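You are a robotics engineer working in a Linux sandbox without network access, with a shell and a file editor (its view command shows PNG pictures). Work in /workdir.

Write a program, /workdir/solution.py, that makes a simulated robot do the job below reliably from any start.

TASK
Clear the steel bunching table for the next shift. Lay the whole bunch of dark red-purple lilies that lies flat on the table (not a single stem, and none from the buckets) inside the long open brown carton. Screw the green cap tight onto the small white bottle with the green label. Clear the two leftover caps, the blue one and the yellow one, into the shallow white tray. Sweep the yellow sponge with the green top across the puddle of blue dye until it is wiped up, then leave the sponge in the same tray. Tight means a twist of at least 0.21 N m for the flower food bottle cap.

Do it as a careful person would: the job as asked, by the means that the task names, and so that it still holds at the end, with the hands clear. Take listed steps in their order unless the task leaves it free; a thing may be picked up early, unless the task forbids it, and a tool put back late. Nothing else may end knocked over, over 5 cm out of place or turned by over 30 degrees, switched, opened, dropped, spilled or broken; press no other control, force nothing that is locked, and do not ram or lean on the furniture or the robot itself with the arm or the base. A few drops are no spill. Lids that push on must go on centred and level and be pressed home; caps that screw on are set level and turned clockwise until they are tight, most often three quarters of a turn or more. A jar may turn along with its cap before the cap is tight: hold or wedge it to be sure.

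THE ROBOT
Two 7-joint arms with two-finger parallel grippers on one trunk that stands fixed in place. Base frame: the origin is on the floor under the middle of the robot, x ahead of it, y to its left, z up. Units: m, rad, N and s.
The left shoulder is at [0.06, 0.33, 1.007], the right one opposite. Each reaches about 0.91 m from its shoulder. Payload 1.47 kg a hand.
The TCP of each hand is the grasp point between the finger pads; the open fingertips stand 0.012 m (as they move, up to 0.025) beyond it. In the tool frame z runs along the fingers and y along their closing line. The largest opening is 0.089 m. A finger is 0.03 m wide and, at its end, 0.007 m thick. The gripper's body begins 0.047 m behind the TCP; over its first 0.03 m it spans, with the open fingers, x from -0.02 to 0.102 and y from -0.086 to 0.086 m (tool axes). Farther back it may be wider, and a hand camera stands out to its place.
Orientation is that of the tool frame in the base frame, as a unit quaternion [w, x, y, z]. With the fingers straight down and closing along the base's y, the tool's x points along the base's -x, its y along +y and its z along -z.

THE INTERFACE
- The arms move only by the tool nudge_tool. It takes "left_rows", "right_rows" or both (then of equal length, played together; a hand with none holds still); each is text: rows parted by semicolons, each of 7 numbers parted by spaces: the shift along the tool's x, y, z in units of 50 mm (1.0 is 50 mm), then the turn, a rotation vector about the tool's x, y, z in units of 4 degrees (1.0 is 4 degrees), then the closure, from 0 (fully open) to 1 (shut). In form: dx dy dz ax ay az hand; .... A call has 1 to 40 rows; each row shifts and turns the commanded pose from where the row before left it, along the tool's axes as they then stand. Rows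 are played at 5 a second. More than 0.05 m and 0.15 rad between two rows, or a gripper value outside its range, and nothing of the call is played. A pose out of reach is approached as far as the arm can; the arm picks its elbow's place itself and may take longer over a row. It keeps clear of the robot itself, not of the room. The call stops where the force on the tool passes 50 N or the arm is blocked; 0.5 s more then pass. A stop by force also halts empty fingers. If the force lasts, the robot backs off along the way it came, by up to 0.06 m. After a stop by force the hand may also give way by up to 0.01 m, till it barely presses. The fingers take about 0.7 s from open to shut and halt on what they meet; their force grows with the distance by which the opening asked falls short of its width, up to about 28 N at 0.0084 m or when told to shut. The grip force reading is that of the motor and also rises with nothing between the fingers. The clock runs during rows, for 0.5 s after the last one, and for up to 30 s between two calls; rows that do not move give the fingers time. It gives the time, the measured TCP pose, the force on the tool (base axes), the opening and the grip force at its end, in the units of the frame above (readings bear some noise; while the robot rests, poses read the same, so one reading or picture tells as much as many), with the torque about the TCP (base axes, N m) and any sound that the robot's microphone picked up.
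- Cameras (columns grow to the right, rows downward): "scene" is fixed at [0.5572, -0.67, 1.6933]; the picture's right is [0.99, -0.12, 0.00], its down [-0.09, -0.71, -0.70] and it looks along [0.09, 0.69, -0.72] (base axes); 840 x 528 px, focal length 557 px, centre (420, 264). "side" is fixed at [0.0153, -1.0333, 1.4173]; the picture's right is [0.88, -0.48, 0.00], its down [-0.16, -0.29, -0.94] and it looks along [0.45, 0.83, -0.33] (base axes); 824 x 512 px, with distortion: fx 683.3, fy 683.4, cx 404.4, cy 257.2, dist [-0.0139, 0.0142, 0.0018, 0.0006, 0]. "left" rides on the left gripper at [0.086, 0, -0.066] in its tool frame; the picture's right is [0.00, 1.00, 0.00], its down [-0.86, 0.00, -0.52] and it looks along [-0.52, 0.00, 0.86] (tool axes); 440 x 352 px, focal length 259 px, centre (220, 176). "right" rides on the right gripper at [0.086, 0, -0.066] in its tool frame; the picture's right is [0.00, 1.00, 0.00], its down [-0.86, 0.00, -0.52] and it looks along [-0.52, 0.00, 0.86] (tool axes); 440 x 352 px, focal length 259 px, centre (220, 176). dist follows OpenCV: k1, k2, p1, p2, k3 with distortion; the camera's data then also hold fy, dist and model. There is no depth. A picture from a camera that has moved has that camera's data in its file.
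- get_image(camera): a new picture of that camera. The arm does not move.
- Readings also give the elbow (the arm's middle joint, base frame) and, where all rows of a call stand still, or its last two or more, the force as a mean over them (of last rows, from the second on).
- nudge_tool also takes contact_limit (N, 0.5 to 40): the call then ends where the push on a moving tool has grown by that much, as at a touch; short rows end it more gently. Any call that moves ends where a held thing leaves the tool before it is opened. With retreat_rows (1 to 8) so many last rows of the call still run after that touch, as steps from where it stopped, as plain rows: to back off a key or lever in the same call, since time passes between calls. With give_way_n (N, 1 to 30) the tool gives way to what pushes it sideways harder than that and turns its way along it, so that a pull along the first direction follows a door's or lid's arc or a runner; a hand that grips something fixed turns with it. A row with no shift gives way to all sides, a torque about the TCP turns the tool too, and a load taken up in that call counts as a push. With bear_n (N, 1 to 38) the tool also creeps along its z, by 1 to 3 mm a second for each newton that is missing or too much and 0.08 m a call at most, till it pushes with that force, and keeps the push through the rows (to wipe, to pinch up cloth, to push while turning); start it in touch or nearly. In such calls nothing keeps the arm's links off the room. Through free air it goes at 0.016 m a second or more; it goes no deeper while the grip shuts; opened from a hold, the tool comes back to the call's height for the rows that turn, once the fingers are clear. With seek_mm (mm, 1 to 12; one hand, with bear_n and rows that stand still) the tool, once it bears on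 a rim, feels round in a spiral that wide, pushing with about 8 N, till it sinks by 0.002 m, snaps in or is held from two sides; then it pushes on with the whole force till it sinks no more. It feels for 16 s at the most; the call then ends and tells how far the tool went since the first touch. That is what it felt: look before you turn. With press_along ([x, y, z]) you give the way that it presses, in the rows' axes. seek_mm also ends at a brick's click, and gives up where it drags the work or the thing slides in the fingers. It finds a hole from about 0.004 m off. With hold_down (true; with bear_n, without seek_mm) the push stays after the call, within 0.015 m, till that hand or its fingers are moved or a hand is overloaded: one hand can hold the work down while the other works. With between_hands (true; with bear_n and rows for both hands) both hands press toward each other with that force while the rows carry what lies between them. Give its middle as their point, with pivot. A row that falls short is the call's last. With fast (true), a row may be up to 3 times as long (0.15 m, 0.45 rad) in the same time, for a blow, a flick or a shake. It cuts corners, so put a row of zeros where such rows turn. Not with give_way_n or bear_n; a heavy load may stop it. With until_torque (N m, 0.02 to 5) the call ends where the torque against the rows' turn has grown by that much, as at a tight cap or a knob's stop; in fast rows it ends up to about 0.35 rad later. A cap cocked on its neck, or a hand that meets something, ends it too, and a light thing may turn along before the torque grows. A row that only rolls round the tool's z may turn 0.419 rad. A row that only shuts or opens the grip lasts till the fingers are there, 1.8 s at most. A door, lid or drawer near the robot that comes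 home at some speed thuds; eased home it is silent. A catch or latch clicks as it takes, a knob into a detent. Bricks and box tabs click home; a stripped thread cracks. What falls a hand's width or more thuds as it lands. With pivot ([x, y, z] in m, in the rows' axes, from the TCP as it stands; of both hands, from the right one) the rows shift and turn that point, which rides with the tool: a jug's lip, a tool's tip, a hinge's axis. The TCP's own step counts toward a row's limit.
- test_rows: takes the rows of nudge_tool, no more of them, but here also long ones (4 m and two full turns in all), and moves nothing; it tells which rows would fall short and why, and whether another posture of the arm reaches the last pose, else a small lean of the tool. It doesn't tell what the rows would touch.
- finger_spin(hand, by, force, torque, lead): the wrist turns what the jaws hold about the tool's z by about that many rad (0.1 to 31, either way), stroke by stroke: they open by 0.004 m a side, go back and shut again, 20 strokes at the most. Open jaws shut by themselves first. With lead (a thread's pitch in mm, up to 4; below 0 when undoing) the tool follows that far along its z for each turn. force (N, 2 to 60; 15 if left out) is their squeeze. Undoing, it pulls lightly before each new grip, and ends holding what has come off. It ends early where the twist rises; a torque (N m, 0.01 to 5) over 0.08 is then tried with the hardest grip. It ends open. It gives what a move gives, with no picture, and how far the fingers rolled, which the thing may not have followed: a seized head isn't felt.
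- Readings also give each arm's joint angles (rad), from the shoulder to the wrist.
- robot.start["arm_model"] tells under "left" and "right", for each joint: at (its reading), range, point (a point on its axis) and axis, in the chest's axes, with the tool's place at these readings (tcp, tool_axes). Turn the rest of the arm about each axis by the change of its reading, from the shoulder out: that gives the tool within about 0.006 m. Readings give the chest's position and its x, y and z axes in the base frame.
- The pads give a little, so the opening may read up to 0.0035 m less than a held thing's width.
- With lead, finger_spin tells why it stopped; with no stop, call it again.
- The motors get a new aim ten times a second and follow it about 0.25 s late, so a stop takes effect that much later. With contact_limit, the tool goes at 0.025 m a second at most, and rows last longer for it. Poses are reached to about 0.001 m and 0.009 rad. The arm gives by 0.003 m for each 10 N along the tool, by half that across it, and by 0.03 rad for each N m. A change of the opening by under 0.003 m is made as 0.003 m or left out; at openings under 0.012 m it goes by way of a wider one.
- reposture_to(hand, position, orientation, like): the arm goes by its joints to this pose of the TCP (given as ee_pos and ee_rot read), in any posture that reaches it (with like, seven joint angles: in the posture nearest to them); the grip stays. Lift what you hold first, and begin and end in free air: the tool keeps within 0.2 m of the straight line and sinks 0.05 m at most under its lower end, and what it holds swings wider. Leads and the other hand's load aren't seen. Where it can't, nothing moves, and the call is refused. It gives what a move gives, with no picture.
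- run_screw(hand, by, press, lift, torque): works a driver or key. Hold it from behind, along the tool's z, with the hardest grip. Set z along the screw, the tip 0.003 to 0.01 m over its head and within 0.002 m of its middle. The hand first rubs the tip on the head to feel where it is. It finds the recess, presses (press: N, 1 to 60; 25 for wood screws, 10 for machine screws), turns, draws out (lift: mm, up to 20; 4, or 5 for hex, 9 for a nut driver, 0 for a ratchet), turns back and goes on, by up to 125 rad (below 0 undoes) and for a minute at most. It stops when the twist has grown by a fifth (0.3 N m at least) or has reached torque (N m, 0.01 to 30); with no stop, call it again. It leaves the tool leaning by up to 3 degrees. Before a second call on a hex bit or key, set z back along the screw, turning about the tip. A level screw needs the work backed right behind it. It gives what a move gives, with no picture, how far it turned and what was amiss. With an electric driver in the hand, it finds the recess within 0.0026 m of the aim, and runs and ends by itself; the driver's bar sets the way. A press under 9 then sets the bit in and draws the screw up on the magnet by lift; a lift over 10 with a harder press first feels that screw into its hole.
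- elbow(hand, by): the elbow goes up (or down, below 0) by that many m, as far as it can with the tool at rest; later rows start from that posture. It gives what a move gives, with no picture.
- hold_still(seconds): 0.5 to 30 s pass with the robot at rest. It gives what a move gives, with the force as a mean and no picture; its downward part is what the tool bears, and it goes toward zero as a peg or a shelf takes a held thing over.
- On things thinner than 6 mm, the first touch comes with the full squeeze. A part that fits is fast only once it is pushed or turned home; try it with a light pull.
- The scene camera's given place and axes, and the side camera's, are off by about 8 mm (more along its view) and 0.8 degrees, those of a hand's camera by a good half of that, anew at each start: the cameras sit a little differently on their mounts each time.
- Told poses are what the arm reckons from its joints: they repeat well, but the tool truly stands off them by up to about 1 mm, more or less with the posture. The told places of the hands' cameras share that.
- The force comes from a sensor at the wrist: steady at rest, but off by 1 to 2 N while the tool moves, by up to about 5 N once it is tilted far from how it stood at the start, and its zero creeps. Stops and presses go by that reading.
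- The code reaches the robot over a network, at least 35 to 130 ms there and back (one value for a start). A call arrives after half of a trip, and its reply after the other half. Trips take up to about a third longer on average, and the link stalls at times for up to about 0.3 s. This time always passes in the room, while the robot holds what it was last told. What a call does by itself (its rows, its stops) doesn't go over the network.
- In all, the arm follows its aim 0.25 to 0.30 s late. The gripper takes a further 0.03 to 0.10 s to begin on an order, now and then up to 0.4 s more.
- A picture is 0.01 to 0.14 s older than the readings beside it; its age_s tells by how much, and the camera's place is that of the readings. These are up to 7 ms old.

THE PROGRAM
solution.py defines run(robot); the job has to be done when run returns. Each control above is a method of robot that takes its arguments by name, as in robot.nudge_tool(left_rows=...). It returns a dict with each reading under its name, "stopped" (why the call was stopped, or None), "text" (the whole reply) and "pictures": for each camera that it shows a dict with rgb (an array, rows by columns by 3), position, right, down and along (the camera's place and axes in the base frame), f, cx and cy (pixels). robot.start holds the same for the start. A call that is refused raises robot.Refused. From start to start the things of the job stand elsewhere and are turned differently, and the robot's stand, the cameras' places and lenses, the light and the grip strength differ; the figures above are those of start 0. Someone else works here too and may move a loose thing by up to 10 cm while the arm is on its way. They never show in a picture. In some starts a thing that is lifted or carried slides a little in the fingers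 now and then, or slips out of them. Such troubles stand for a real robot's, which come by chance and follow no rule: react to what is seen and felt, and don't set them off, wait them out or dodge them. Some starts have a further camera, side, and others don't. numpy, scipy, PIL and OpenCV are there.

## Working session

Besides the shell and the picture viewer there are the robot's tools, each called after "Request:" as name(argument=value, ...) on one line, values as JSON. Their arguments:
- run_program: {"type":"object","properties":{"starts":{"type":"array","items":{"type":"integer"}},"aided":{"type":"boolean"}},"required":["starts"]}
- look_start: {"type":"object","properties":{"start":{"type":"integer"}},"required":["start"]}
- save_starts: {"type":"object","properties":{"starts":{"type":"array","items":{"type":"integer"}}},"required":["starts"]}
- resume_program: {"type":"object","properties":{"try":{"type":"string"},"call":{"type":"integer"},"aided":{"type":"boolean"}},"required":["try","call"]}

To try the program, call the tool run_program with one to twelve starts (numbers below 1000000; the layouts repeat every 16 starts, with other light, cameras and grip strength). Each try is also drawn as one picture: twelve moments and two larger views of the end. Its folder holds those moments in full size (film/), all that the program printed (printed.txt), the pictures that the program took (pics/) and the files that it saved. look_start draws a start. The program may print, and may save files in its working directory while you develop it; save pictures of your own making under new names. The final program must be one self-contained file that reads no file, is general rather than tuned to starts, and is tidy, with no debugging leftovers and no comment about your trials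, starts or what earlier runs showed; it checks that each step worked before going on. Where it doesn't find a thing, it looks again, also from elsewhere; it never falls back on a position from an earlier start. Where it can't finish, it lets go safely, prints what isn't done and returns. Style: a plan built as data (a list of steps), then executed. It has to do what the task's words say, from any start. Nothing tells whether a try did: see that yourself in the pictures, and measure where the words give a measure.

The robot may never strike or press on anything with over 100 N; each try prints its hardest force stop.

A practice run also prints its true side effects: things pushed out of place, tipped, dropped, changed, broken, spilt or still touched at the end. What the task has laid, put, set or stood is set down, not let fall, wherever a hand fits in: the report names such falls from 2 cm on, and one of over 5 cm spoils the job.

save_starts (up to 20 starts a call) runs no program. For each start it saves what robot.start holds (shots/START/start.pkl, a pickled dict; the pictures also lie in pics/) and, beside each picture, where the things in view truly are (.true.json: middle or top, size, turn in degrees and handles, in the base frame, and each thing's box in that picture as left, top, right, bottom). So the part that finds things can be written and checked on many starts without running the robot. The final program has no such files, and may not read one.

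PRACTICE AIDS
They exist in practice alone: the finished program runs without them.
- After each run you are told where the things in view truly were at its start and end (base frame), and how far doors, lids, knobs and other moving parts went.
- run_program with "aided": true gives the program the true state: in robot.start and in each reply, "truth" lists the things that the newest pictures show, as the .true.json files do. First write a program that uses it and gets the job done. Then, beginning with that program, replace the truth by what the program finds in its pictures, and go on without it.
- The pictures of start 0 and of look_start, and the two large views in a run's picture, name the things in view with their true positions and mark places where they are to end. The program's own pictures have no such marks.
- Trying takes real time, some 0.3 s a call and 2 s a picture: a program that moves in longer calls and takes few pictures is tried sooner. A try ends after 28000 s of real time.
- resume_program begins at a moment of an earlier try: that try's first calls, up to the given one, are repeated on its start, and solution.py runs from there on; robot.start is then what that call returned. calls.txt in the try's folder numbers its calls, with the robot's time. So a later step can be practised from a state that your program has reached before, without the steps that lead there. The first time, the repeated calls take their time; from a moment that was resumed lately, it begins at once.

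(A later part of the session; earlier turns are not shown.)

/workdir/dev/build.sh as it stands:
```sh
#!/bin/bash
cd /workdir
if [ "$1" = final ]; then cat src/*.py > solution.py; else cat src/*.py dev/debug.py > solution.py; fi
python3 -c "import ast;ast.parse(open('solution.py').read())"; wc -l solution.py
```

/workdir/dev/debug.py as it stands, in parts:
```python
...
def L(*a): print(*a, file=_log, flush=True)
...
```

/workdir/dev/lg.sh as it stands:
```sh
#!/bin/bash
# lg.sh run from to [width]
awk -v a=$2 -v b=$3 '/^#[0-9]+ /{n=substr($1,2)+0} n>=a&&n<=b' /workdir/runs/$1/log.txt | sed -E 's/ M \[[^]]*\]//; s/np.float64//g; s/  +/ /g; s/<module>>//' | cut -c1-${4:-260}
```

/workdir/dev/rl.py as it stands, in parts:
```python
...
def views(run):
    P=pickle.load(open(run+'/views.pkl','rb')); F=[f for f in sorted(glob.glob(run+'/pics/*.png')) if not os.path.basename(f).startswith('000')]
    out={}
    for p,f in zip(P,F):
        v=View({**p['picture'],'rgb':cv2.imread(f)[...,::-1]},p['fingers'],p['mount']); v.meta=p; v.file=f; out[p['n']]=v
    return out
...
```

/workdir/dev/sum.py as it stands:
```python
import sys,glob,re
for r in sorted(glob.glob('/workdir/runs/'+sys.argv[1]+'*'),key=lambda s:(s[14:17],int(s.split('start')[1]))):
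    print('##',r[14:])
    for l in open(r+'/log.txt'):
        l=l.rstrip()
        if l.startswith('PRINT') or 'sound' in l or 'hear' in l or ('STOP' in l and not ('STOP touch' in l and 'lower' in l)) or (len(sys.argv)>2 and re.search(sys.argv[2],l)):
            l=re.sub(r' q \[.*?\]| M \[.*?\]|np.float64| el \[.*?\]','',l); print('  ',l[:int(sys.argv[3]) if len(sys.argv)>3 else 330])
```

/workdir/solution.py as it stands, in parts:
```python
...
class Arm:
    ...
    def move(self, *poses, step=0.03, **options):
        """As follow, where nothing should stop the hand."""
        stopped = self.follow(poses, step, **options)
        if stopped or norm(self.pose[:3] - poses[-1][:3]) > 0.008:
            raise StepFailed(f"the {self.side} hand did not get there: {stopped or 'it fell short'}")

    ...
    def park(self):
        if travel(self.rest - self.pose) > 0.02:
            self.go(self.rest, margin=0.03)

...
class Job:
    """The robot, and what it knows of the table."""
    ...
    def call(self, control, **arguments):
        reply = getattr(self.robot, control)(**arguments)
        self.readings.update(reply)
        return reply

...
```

```bash
cd /workdir; n=$(grep -B1 -m1 "cap is not on the" runs/008_start0/log.txt | head -1 | cut -d' ' -f1 | tr -d '#'); dev/lg.sh 008_start0 $((n-4)) $n 200; echo; m=$(grep -B1 -m1 "did not get the bottle" runs/008_start11/log.txt | head -1 | cut -d' ' -f1 | tr -d '#'); dev/lg.sh 008_start11 $((m-6)) $m 200; echo; k=$(grep -B3 -m1 "no clear way" runs/008_start4/log.txt | head -1 | cut -d' ' -f1 | tr -d '#'); dev/lg.sh 008_start4 $((k-2)) $((k+1)) 250; dev/lg.sh 008_start4 76 97 170 | grep -v saw
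```

```text
#87 LOOK right
 saw | bottle [ 0.6339 -0.0886] 0
#88 t215.0 tighten_cap>hold_bottle>grip left n2 p [ 0.631 -0.084 0.954 2.161 0.632 -0.945] sl0.192 F [-0.1, 1.2, -0.4] w 0.0722 0.1 q [2.8, -0.9, -1.9, 1.9, 0.5, -0.3, 1.7] el [0.31, 0.37, 1.17] 
#89 t216.7 tighten_cap>hold_bottle>grip left n2 p [ 0.632 -0.084 0.955 2.16 0.632 -0.946] sl0.192 F [-0.3, 0.7, -0.4] w 0.0648 16.1 q [2.8, -0.9, -1.9, 1.9, 0.5, -0.3, 1.7] el [0.31, 0.37, 1.17] 
#90 t218.1 tighten_cap>turn_cap>go>move right n4 p [ 0.634 -0.09 1.093 0.396 0.16 0.069] sl0.053 F [-0.4, 0.1, 0.3] w 0.0548 0.0 q [-2.1, -0.6, 2.2, 1.2, 0.5, 1.4, -0.3] el [0.19, -0.2, 1.24] 
#91 LOOK right | flowtle [0.635, -0.088, 0.944] -43.0 | flowcap [0.635, -0.088, 1.027] -85.0 
PRINT To screw the green cap tight: the cap is not on the bottle

#128 LOOK right
 saw | bottle [ 0.7311 -0.1887] 0
#129 t285.6 tighten_cap>hold_bottle left n3 {'contact_limit': 3} p [ 0.709 -0.152 0.974 2.125 0.6 -0.967] sl0.088 F [0.1, -0.1, -0.6] w 0.0889 0.1 q [3.1, -1.1, -2.2, 1.4, -0.9, 0.0, 3.0] el [0.34, 0.
#130 LOOK right
 saw | bottle [ 0.731 -0.1886] 0
#131 t287.0 tighten_cap>hold_bottle>grip left n2 p [ 0.709 -0.152 0.974 2.125 0.6 -0.967] sl0.088 F [0.0, -0.1, -0.8] w 0.072 0.1 q [3.1, -1.1, -2.2, 1.4, -0.9, 0.0, 3.0] el [0.34, 0.31, 1.11] 
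#132 t288.2 tighten_cap>hold_bottle>grip left n2 p [ 0.709 -0.152 0.974 2.125 0.6 -0.967] sl0.088 F [0.3, -0.1, -0.8] w 0.0588 0.1 q [3.1, -1.1, -2.2, 1.4, -0.9, 0.0, 3.0] el [0.34, 0.31, 1.11] 
#133 t289.7 tighten_cap>hold_bottle>grip left n2 p [ 0.709 -0.152 0.974 2.125 0.6 -0.967] sl0.088 F [-0.1, -0.2, -0.9] w 0.0889 0.1 q [3.1, -1.1, -2.2, 1.4, -0.9, 0.0, 3.0] el [0.34, 0.31, 1.11] 
#134 t290.8 tighten_cap>hold_bottle>move left n1 p [ 0.697 -0.135 0.982 2.138 0.608 -0.955] sl0.107 F [0.4, 0.0, -0.7] w 0.0889 0.1 q [3.0, -1.0, -2.2, 1.5, -0.8, -0.0, 3.1] el [0.33, 0.32, 1.13] 
PRINT To screw the green cap tight: the fingers did not get the bottle

#62 LOOK right | flowtle [0.679, -0.034, 0.944] -74.0 | flowcap [0.679, -0.034, 1.026] -66.0 
===== set the green cap on the bottle True 149.9
===== screw the green cap tight
#63 LOOK right
#64 LOOK right
 saw | bottle [ 0.6805 -0.0343] 0
 bottle_hold -> (array([ 0.6815, -0.029 , 0.9618, 1.3889, -0.2052, -1.1158]), array([-0.02 , -0.065, 0. ]), array([ 0.6605, -0.0993, 1.0462, 0.4446, 0. , 0. ])) 0.2s
PRINT To screw the green cap tight: there is no clear way for the left hand
#65 t158.3 free_hands>free_hand>let_go>grip right n2 p [ 0.606 -0.069 1.144 0.445 0.476 0.226] sl0.129 F [-0.2, 0.0, 0.1] w 0.0888 0.1 q [-0.8, 0.2, 1.3, 1.7, -0.2, 0.9, 0.2] el [0.14, -0.34, 1.29] 
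#76 t189.0 tighten_cap>hold_bottle>grip left n2 p [ 0.681 -0.03 0.962 1.386 -0.21 -1.119] sl0.046 F [0.3, 0.6, 1.3] w 0.072 0.1 q [-0.1, 1.0, 0.6, 1.1, 0.7, 1.2, 1.3] el 
#77 t190.7 tighten_cap>hold_bottle>grip left n2 p [ 0.681 -0.029 0.962 1.388 -0.209 -1.119] sl0.046 F [0.2, 0.8, 1.9] w 0.0661 26.7 q [-0.1, 1.0, 0.6, 1.1, 0.7, 1.2, 1.3]
#78 t194.3 tighten_cap>shift_bottle>move left n15 p [ 0.661 -0.09 0.966 1.388 -0.209 -1.119] sl0.050 F [0.1, 0.4, -2.0] w 0.0661 26.6 q [0.0, 0.9, 0.6, 1.1, 0.8, 1.1, 1.4
#79 t195.0 tighten_cap>shift_bottle>lower left n1 {'contact_limit': 5.5} p [ 0.661 -0.089 0.967 1.385 -0.204 -1.113] sl0.050 F [-0.3, 0.0, -1.7] w 0.0661 26.9 q [0.0, 0.9
#80 t196.6 tighten_cap>shift_bottle>lower left n5 {'contact_limit': 4} p [ 0.661 -0.089 0.962 1.388 -0.209 -1.119] sl0.050 F [-0.1, -0.1, -0.2] w 0.0661 26.8 q [0.0, 0.9,
#81 t198.7 tighten_cap>turn_cap>go>move right n4 p [ 0.66 -0.095 1.094 0.447 0.153 0.076] sl0.033 F [-0.1, 0.1, 0.4] w 0.0549 0.0 q [-0.2, 0.7, 1.0, 1.0, -0.6, 1.5, 0.2] 
#82 LOOK right | flowtle [0.659, -0.094, 0.944] -74.0 | flowcap [0.659, -0.094, 1.027] -66.0 
#83 t200.0 tighten_cap>turn_cap>move right n2 p [ 0.66 -0.094 1.063 0.448 0.002 0. ] sl0.005 F [-0.3, -0.3, 0.6] w 0.0549 0.0 q [0.1, 0.9, 0.8, 0.6, -0.6, 1.8, 0.1] el [0
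#84 t202.1 tighten_cap>turn_cap>move right n1 {'contact_limit': 3} p [ 0.66 -0.094 1.046 0.438 0.002 -0.002] sl0.012 F [-0.4, -0.2, 0.5] w 0.0549 0.0 q [0.0, 0.8, 0.9, 0.
#85 t228.4 tighten_cap>turn_cap right n1 {'hand': 'right', 'by': 6.3, 'force': 20, 'torque': 0.3, 'lead': 3} p [ 0.659 -0.093 1.044 -0.06 0.008 -0. ] sl0.016 F [-0.4, -0.
#86 t229.4 tighten_cap>turn_cap>grip right n2 p [ 0.659 -0.093 1.044 -0.06 0.008 -0. ] sl0.016 F [-0.4, -0.1, 0.4] w 0.0596 0.0 q [0.1, 0.7, 0.5, 0.8, -0.3, 1.6, 0.6] el 
#87 t230.3 tighten_cap>turn_cap>move right n1 p [ 0.66 -0.094 1.064 -0.06 0.008 -0. ] sl0.006 F [-0.3, -0.2, 0.5] w 0.0596 0.0 q [0.2, 0.8, 0.5, 0.7, -0.3, 1.7, 0.6] el [
#88 t232.3 tighten_cap>turn_cap>go>move right n7 p [ 0.66 -0.094 1.092 0.447 0.156 0.072] sl0.034 F [-0.4, -0.2, 0.0] w 0.0596 0.1 q [0.0, 0.6, 0.6, 1.0, -0.3, 1.4, 0.1] 
#89 t235.8 tighten_cap>shift_bottle>move left n15 p [ 0.682 -0.029 0.966 1.385 -0.206 -1.111] sl0.045 F [-0.1, -0.1, -1.7] w 0.0661 26.5 q [-0.1, 0.9, 0.6, 1.1, 0.7, 1.2,
#90 t236.6 tighten_cap>shift_bottle>lower left n1 {'contact_limit': 5.5} p [ 0.681 -0.03 0.968 1.398 -0.199 -1.119] sl0.047 F [-0.1, 0.3, -2.1] w 0.0661 26.7 q [-0.1, 0.9
#91 t238.1 tighten_cap>shift_bottle>lower left n5 {'contact_limit': 4} p [ 0.681 -0.03 0.962 1.389 -0.208 -1.116] sl0.046 F [-0.3, 0.8, 0.1] w 0.0661 27.2 q [-0.1, 0.9, 0
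#92 t239.3 tighten_cap>release_bottle>let_go>grip left n2 p [ 0.681 -0.03 0.961 1.388 -0.211 -1.117] sl0.046 F [-0.2, 0.4, 1.4] w 0.0888 0.0 q [-0.1, 0.9, 0.6, 1.1, 0.8, 
#93 t241.1 tighten_cap>release_bottle>move left n6 p [ 0.694 0.037 0.994 1.393 -0.204 -1.115] sl0.040 F [0.1, -0.3, 1.2] w 0.0888 0.0 q [-0.2, 0.9, 0.6, 1.1, 0.7, 1.3, 1.
PRINT To screw the green cap tight: there is no clear way for the left hand
#94 t249.8 free_hands>free_hand>let_go>grip right n2 p [ 0.66 -0.094 1.093 0.445 0.156 0.072] sl0.034 F [-0.3, -0.1, 0.3] w 0.0843 0.0 q [0.0, 0.6, 0.6, 1.0, -0.3, 1.4, 0
#95 t256.6 free_hand>park>go>move right n18 p [ 0.4 -0.451 1.216 0.004 0.662 0.008] sl0.253 F [-0.1, 0.4, 0.2] w 0.0843 0.1 q [-0.3, -0.8, -0.1, 2.2, 0.2, 1.1, -0.5] el [
#96 t257.6 free_hands>free_hand>let_go>grip left n2 p [ 0.693 0.037 0.994 1.389 -0.208 -1.116] sl0.040 F [0.6, 0.3, 1.6] w 0.0888 0.0 q [-0.2, 0.9, 0.6, 1.1, 0.7, 1.3, 1.
PRINT Freeing the left hand: there is no clear way for the left hand
#97 t265.7 free_hands>free_hand>let_go>grip right n2 p [ 0.4 -0.45 1.216 -0. 0.664 0.004] sl0.254 F [-0.5, 0.2, 0.2] w 0.0885 0.1 q [-0.3, -0.8, -0.1, 2.2, 0.2, 1.1, -0.5
PRINT To screw the green cap tight: there is no clear way for the left hand
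```

```bash
cd /workdir; cat > dev/e5.py <<'E'

def run(robot):
    job=Job(robot); a=job.left
    job.right.park(); a.park()
    def el(by=.2):
        t=job.readings['t']; r=job.call('elbow',hand='left',by=by); L('   ',r['text'][:150].replace('\n',' '))
    el()
    a.move(np.array([.547,.454,1.06,-1.548,.187,-.38])); el(); el()
    a.move(np.array([.62,.25,1.12,-1.2,.3,-.3])); el()
    a.move(np.array([.78,.1,1.12,-1.8,.55,-.45])); el()
    a.move(np.array([0.597,0.126,1.081,1.177,0.353,0.146])); el()
    a.move(np.array([0.597,0.0,1.15,2.1,0.353,-0.5])); 
    a.move(a.rest); el()
    b=job.right
    b.move(np.array([0.593,0.125,1.1,-0.835,0.387,-0.02])); b.move(np.array([0.638,0.067,1.1,2.137,0.085,0.42])); b.move(b.rest)
    job.call('elbow',hand='right',by=.2)
    job.call('reposture_to',hand='right',position=job.readings['right_ee_pos'],orientation=job.readings['right_ee_rot'],like=[.5,-.8,0,2.2,0,1.1,0])
E
cat src/*.py dev/debug.py dev/e5.py > solution.py; python3 dev/rl.py 008_start0 87 91 159
```

```text
Traceback (most recent call last):
  File "/workdir/dev/rl.py", line 18, in <module>
    sheet([V[n].rgb for n in ns],min(3,len(ns)),labels=ns)
           ~^^^
KeyError: 159
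```

Request:
run_program(starts=[0], aided=true)

```text
start 0: the program ran to its end; ended at 72 s after 20 calls; force stops 0; side effects: sponge was laid on the spill, not wiped over it; picture: runs/009_start0/film.png
truly, at the start (base frame, m): alstroemeria bunch middle [0.549, 0.473, 0.9], turned -88.0 degrees; open bouquet carton middle [0.85, 0.0, 0.922], turned -90.0 degrees; flower food bottle middle [0.634, -0.089, 0.944], turned -45.0 degrees; blue dye bottle cap middle [0.67, 0.24, 0.868], turned -90.0 degrees; ornament tray middle [0.58, -0.26, 0.877], turned 0.0 degrees; buffer bottle cap middle [0.67, 0.14, 0.868], turned -90.0 degrees; sponge middle [0.517, -0.089, 0.876]
truly, at the end (base frame, m): alstroemeria bunch middle [0.549, 0.473, 0.9], turned -88.0 degrees; open bouquet carton middle [0.85, 0.0, 0.922], turned -90.0 degrees; flower food bottle middle [0.634, -0.089, 0.944], turned -45.0 degrees; blue dye bottle cap middle [0.67, 0.24, 0.868], turned -90.0 degrees; ornament tray middle [0.58, -0.26, 0.877], turned 0.0 degrees; buffer bottle cap middle [0.67, 0.14, 0.868], turned -90.0 degrees; sponge middle [0.517, -0.089, 0.876]; chrysanthemum bunch middle [0.721, 0.442, 1.137], turned -135.0 degrees; daisy bunch middle [0.72, -0.449, 1.137], turned 135.0 degrees; chrysanthemum bunch middle [0.721, 0.601, 1.137], turned 135.0 degrees; daisy bunch middle [0.72, -0.609, 1.137], turned -135.0 degrees
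```

```bash
cd /workdir; dev/lg.sh 009_start0 1 99 | sed -E 's/ F \[.* q / q /' | cut -c1-220; dev/lg.sh 008_start0 155 166 | grep -A1 LOOK | cut -c1-250; python3 dev/rl.py 008_start0 87 91 $(dev/lg.sh 008_start0 157 166 | grep -m1 LOOK | cut -d' ' -f1 | tr -d '#')
```

```text
#1 t7.2 park>go>move right n33 p [ 0.4 -0.45 1.216 -0. 0.662 0. ] sl0.254 q [-0.2, -0.8, -0.2, 2.2, 0.1, 1.1, -0.4] el [-0.12, -0.3, 1.25] 
#2 t14.4 park>go>move left n33 p [ 0.4 0.451 1.217 -0. 0.66 0.002] sl0.253 q [0.4, -1.0, -0.5, 2.2, -0.4, 1.2, 0.0] el [-0.13, 0.43, 1.21] 
#3 t15.9 _run_module_as_main>_run_code>el left n1 {'hand': 'left', 'by': 0.2} p [ 0.4 0.45 1.217 -0.002 0.66 0.001] sl0.253 q [-0.4, -0.8, -0.1, 2.2, 0.2, 1.1, -0.5] el [-0.1, 0.27, 1.25] {'left hand out of reach, approa
 t: 15.9 left_ee_pos: [0.4002, 0.4498, 1.2171] left_ee_rot: [-0.001, 0.946, -0.001, 0.324] left_ft_force: [-0.2, 0.4, 0.1] left_moment: [-0.07, -0.03, 
#4 t20.2 _run_code>move left n18 p [ 0.547 0.455 1.062 -1.545 0.192 -0.378] sl0.151 q [0.0, 0.0, -0.5, 1.8, 0.5, 1.3, -2.1] el [0.12, 0.35, 1.3] 
#5 t21.1 _run_module_as_main>_run_code>el left n1 {'hand': 'left', 'by': 0.2} p [ 0.547 0.454 1.061 -1.543 0.189 -0.378] sl0.151 q [0.0, 0.0, -0.5, 1.8, 0.5, 1.3, -2.1] el [0.12, 0.35, 1.3] {'left hand out of reach, appr
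 t: 21.1 left_ee_pos: [0.5474, 0.4545, 1.0609] left_ee_rot: [0.069, 0.701, -0.682, 0.198] left_ft_force: [0.0, 0.7, 0.1] left_moment: [-0.07, 0.0, -0.0
#6 t22.0 _run_module_as_main>_run_code>el left n1 {'hand': 'left', 'by': 0.2} p [ 0.548 0.454 1.061 -1.543 0.189 -0.378] sl0.151 q [0.0, 0.0, -0.5, 1.8, 0.5, 1.3, -2.1] el [0.12, 0.35, 1.3] {'left hand out of reach, appr
 t: 22.0 left_ee_pos: [0.5475, 0.4545, 1.0609] left_ee_rot: [0.069, 0.701, -0.682, 0.198] left_ft_force: [-0.1, 0.6, 0.0] left_moment: [-0.06, -0.01, -
#7 t24.2 _run_code>move left n8 p [ 0.619 0.251 1.121 -1.203 0.301 -0.302] sl0.128 q [0.3, 0.0, -0.2, 1.7, 0.3, 1.1, -1.3] el [0.12, 0.32, 1.3] 
#8 t25.1 _run_module_as_main>_run_code>el left n1 {'hand': 'left', 'by': 0.2} p [ 0.619 0.25 1.121 -1.203 0.301 -0.302] sl0.128 q [0.3, 0.0, -0.2, 1.7, 0.3, 1.1, -1.3] el [0.12, 0.32, 1.3] {'left hand out of reach, appro
 t: 25.1 left_ee_pos: [0.6191, 0.2501, 1.1209] left_ee_rot: [0.039, 0.806, -0.553, 0.208] left_ft_force: [-0.2, 0.6, 0.1] left_moment: [-0.07, -0.02, -
#9 t27.3 _run_code>move left n8 p [ 0.78 0.1 1.122 -1.799 0.55 -0.453] sl0.044 q [0.3, 0.6, -0.1, 1.1, 0.4, 0.8, -1.7] el [0.25, 0.28, 1.23] 
#10 t28.2 _run_module_as_main>_run_code>el left n1 {'hand': 'left', 'by': 0.2} p [ 0.78 0.1 1.12 -1.799 0.55 -0.45 ] sl0.045 q [0.3, 0.6, -0.1, 1.1, 0.4, 0.8, -1.7] el [0.25, 0.28, 1.23] {'left hand out of reach, approac
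 t: 28.2 left_ee_pos: [0.7801, 0.1001, 1.1204] left_ee_rot: [0.074, -0.583, 0.734, -0.34] left_ft_force: [-0.2, 0.8, 0.0] left_moment: [-0.08, -0.02, -
#11 t35.0 _run_code>move left n31 p [0.597 0.126 1.081 1.179 0.355 0.146] sl0.128 q [1.0, 0.1, -0.6, 1.7, -0.2, 1.1, 1.7] el [0.13, 0.27, 1.29] 
#12 t35.9 _run_module_as_main>_run_code>el left n1 {'hand': 'left', 'by': 0.2} p [0.597 0.126 1.081 1.177 0.353 0.146] sl0.127 q [1.0, 0.1, -0.6, 1.7, -0.2, 1.1, 1.7] el [0.13, 0.27, 1.29] {'left hand out of reach, appro
 t: 35.9 left_ee_pos: [0.5969, 0.1256, 1.0808] left_ee_rot: [0.037, 0.817, 0.545, 0.186] left_ft_force: [-0.2, 0.4, 0.1] left_moment: [-0.05, -0.04, -0
#13 t39.3 _run_code>move left n14 p [ 0.597 0.001 1.15 2.098 0.356 -0.502] sl0.116 q [1.0, 0.1, -0.6, 1.6, 0.5, 0.9, 2.4] el [0.13, 0.28, 1.29] 
#14 t44.5 _run_code>move left n23 p [ 0.4 0.45 1.217 0.002 0.662 -0.005] sl0.253 q [0.9, -1.2, -0.5, 2.2, -0.8, 1.4, 0.4] el [-0.08, 0.55, 1.16] 
#15 t46.2 _run_module_as_main>_run_code>el left n1 {'hand': 'left', 'by': 0.2} p [ 0.4 0.449 1.216 -0. 0.66 0.002] sl0.254 q [-0.1, -0.8, -0.2, 2.2, 0.0, 1.1, -0.3] el [-0.12, 0.32, 1.24] {'left hand out of reach, approa
 t: 46.2 left_ee_pos: [0.4001, 0.4493, 1.2162] left_ee_rot: [-0.001, 0.946, 0.0, 0.324] left_ft_force: [-0.3, 0.5, -0.2] left_moment: [-0.06, -0.07, -0
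#16 t51.8 _run_code>move right n21 p [ 0.594 0.124 1.103 -0.84 0.385 -0.017] sl0.009 q [0.5, 0.8, 0.9, 0.7, -1.0, 1.6, 1.8] el [0.25, -0.18, 1.18] 
#17 t59.2 _run_code>move right n30 p [0.637 0.069 1.098 2.141 0.083 0.416] sl0.017 q [0.0, 1.0, 1.4, 0.8, -0.8, 1.5, -1.3] el [0.31, -0.28, 1.16] 
#18 t64.6 _run_code>move right n24 p [ 0.399 -0.449 1.216 0.002 0.662 0.003] sl0.255 q [-2.2, 1.2, 2.6, 2.2, -0.9, 1.5, 0.4] el [-0.07, -0.56, 1.14] 
#19 t66.2 _run_module_as_main>_run_code><module> right n1 {'hand': 'right', 'by': 0.2} p [ 0.399 -0.45 1.216 0. 0.664 0.004] sl0.255 q [-3.0, 0.9, 2.8, 2.2, -0.2, 1.1, -0.1] el [-0.13, -0.38, 1.23] {'right hand out of re
#20 t71.5 _run_module_as_main>_run_code><module> right n1 {'hand': 'right', 'position': [0.3991, -0.4497, 1.2158], 'orientation': [-0.002, 0.946, 0.0, 0.326], 'like': [0.5, -0.8, 0, 2.2, 0, 1.1, 0]} p [ 0.398 -0.45 1.216
#162 LOOK left
 saw | blue cap [ 0.6422 -0.2914] 0 | sponge [ 0.5164 -0.0884] 166 | bottle [ 0.635 -0.0876] 0 | tray [ 0.577 -0.258] 0
--
#165 LOOK right
 saw | blue cap [ 0.6438 -0.2918] 0 | sponge [ 0.5165 -0.0882] 167 | bottle [ 0.6363 -0.0868] 0 | tray [ 0.577 -0.258] 0
```

View /workdir/out/m.png

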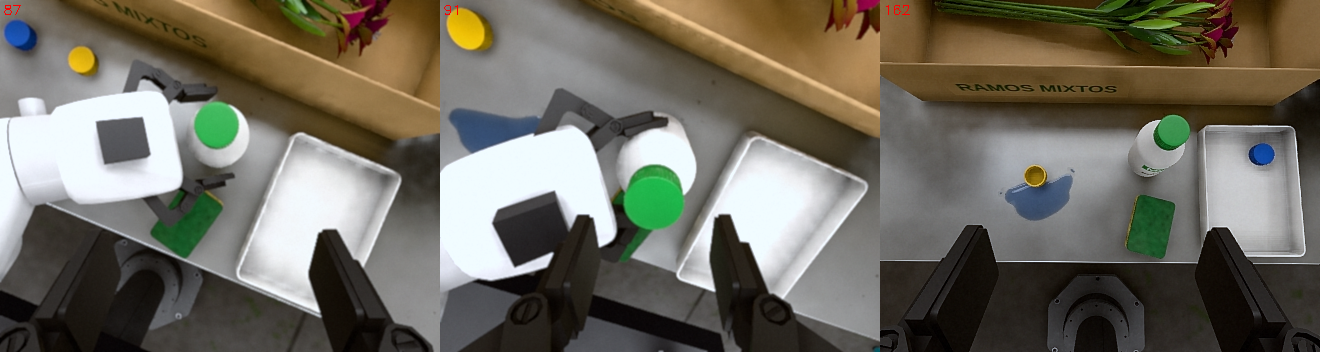

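```bash
cd /workdir; tail -1 runs/009_start0/log.txt | grep -o 'q \[.*'; dev/lg.sh 008_start0 153 200 400 | sed -E 's/ F \[.* w / w /; s/ q \[.*\] el \[[^]]*\]//' | grep -E 'buff|yellow|take|put_in' | cut -c1-170
```

```text
q [0.1, -0.9, -0.3, 2.2, -0.1, 1.1, -0.2] el [-0.13, -0.36, 1.24]  
#153 t366.1 clear_cap>take_cap>take right n3 {'contact_limit': 3} p [0.664 0.135 0.891 0.659 0.551 0.432] sl0.104 w 0.0577 0.1 
#154 t367.3 clear_cap>take_cap>take>grip right n2 p [0.663 0.134 0.891 0.659 0.551 0.432] sl0.104 w 0.0377 18.4 
#155 t368.3 clear_cap>take_cap>take>move right n2 p [0.662 0.136 0.905 0.652 0.552 0.419] sl0.103 w 0.0377 18.6 
#156 t376.2 clear_cap>put_in_tray>go>move right n32 p [0.566 0.039 0.931 0.102 0.626 0.325] sl0.234 w 0.0329 0.0 STOP stopped in row 14 (right hand): the held thing left 
PRINT To put the yellow cap in the tray: the right hand did not get there: stopped in row 14 (right hand): the held thing left the tool; the commanded pose is now the mea
 saw | blue cap [ 0.6428 -0.2918] 0 | sponge [ 0.5174 -0.0884] 166 | bottle [ 0.6356 -0.0877] 0 | tray [ 0.577 -0.258] 0 | yellow cap [0.5992 0.1092] 0
#169 t411.2 take>park>go>move left n18 p [ 0.398 0.45 1.217 0.004 0.666 -0.001] sl0.256 w 0.0888 0.1 
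#170 t416.6 take_cap>take>go>move right n23 p [0.594 0.104 0.95 0.678 0.545 0.444] sl0.171 w 0.0577 0.0 
 saw | yellow cap [0.5985 0.1106] 0
#172 t419.7 clear_cap>take_cap>take right n3 {'contact_limit': 3} p [0.593 0.105 0.89 0.688 0.543 0.439] sl0.178 w 0.0577 0.0 
#173 t421.4 clear_cap>take_cap>take>grip right n2 p [0.593 0.105 0.89 0.688 0.543 0.439] sl0.178 w 0.0366 16.8 
#174 t422.5 clear_cap>take_cap>take>move right n2 p [0.592 0.105 0.905 0.685 0.535 0.442] sl0.177 w 0.0366 16.8 
#175 t431.7 clear_cap>put_in_tray>go>move right n27 p [ 0.636 -0.226 0.938 0.181 0.685 0.132] sl0.274 w 0.0366 16.6 
#176 t433.9 clear_cap>put_in_tray>set_down>lower right n2 {'contact_limit': 4.0} p [ 0.635 -0.226 0.899 0.181 0.684 0.122] sl0.280 w 0.0366 17.0 
#177 t435.9 clear_cap>put_in_tray>set_down>lower right n10 {'contact_limit': 2.5} p [ 0.635 -0.225 0.894 0.181 0.684 0.122] sl0.280 w 0.0366 16.8 STOP touch {'stopped in 
#178 t437.5 clear_cap>put_in_tray>set_down>let_go>grip right n2 p [ 0.635 -0.225 0.894 0.181 0.684 0.122] sl0.280 w 0.05 0.1 
#179 t438.6 clear_cap>put_in_tray>set_down>move right n2 p [ 0.635 -0.226 0.954 0.181 0.681 0.127] sl0.271 w 0.05 0.0 
#182 LOOK left | buffcap [0.644, -0.224, 0.872] -93.0 180
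 saw | blue cap [ 0.6438 -0.2922] 0 | bottle [ 0.6364 -0.0871] 0 | tray [ 0.58 -0.258] 0 | yellow cap [ 0.6442 -0.2246] 0
===== put the yellow cap in the tray True 454.8
 saw | blue cap [ 0.6436 -0.2922] 0 | sponge [ 0.5166 -0.0891] 166 | bottle [ 0.6364 -0.0869] 0 | tray [ 0.577 -0.258] 0 | yellow cap [ 0.6441 -0.2246] 0
#192 t471.7 take_sponge>take>go>move right n10 p [ 0.513 -0.089 0.955 -0.242 0.392 -0.1 ] sl0.246 w 0.0751 0.0 
#194 t474.9 wipe_dye>take_sponge>take right n3 {'contact_limit': 3} p [ 0.512 -0.087 0.894 -0.235 0.393 -0.089] sl0.266 w 0.0751 0.1 
#195 t476.3 wipe_dye>take_sponge>take>grip right n2 p [ 0.512 -0.086 0.897 -0.233 0.395 -0.087] sl0.265 w 0.0477 6.6 
#196 t477.3 wipe_dye>take_sponge>take>move right n2 p [ 0.513 -0.087 0.907 -0.239 0.386 -0.099] sl0.259 w 0.0474 5.4 
```

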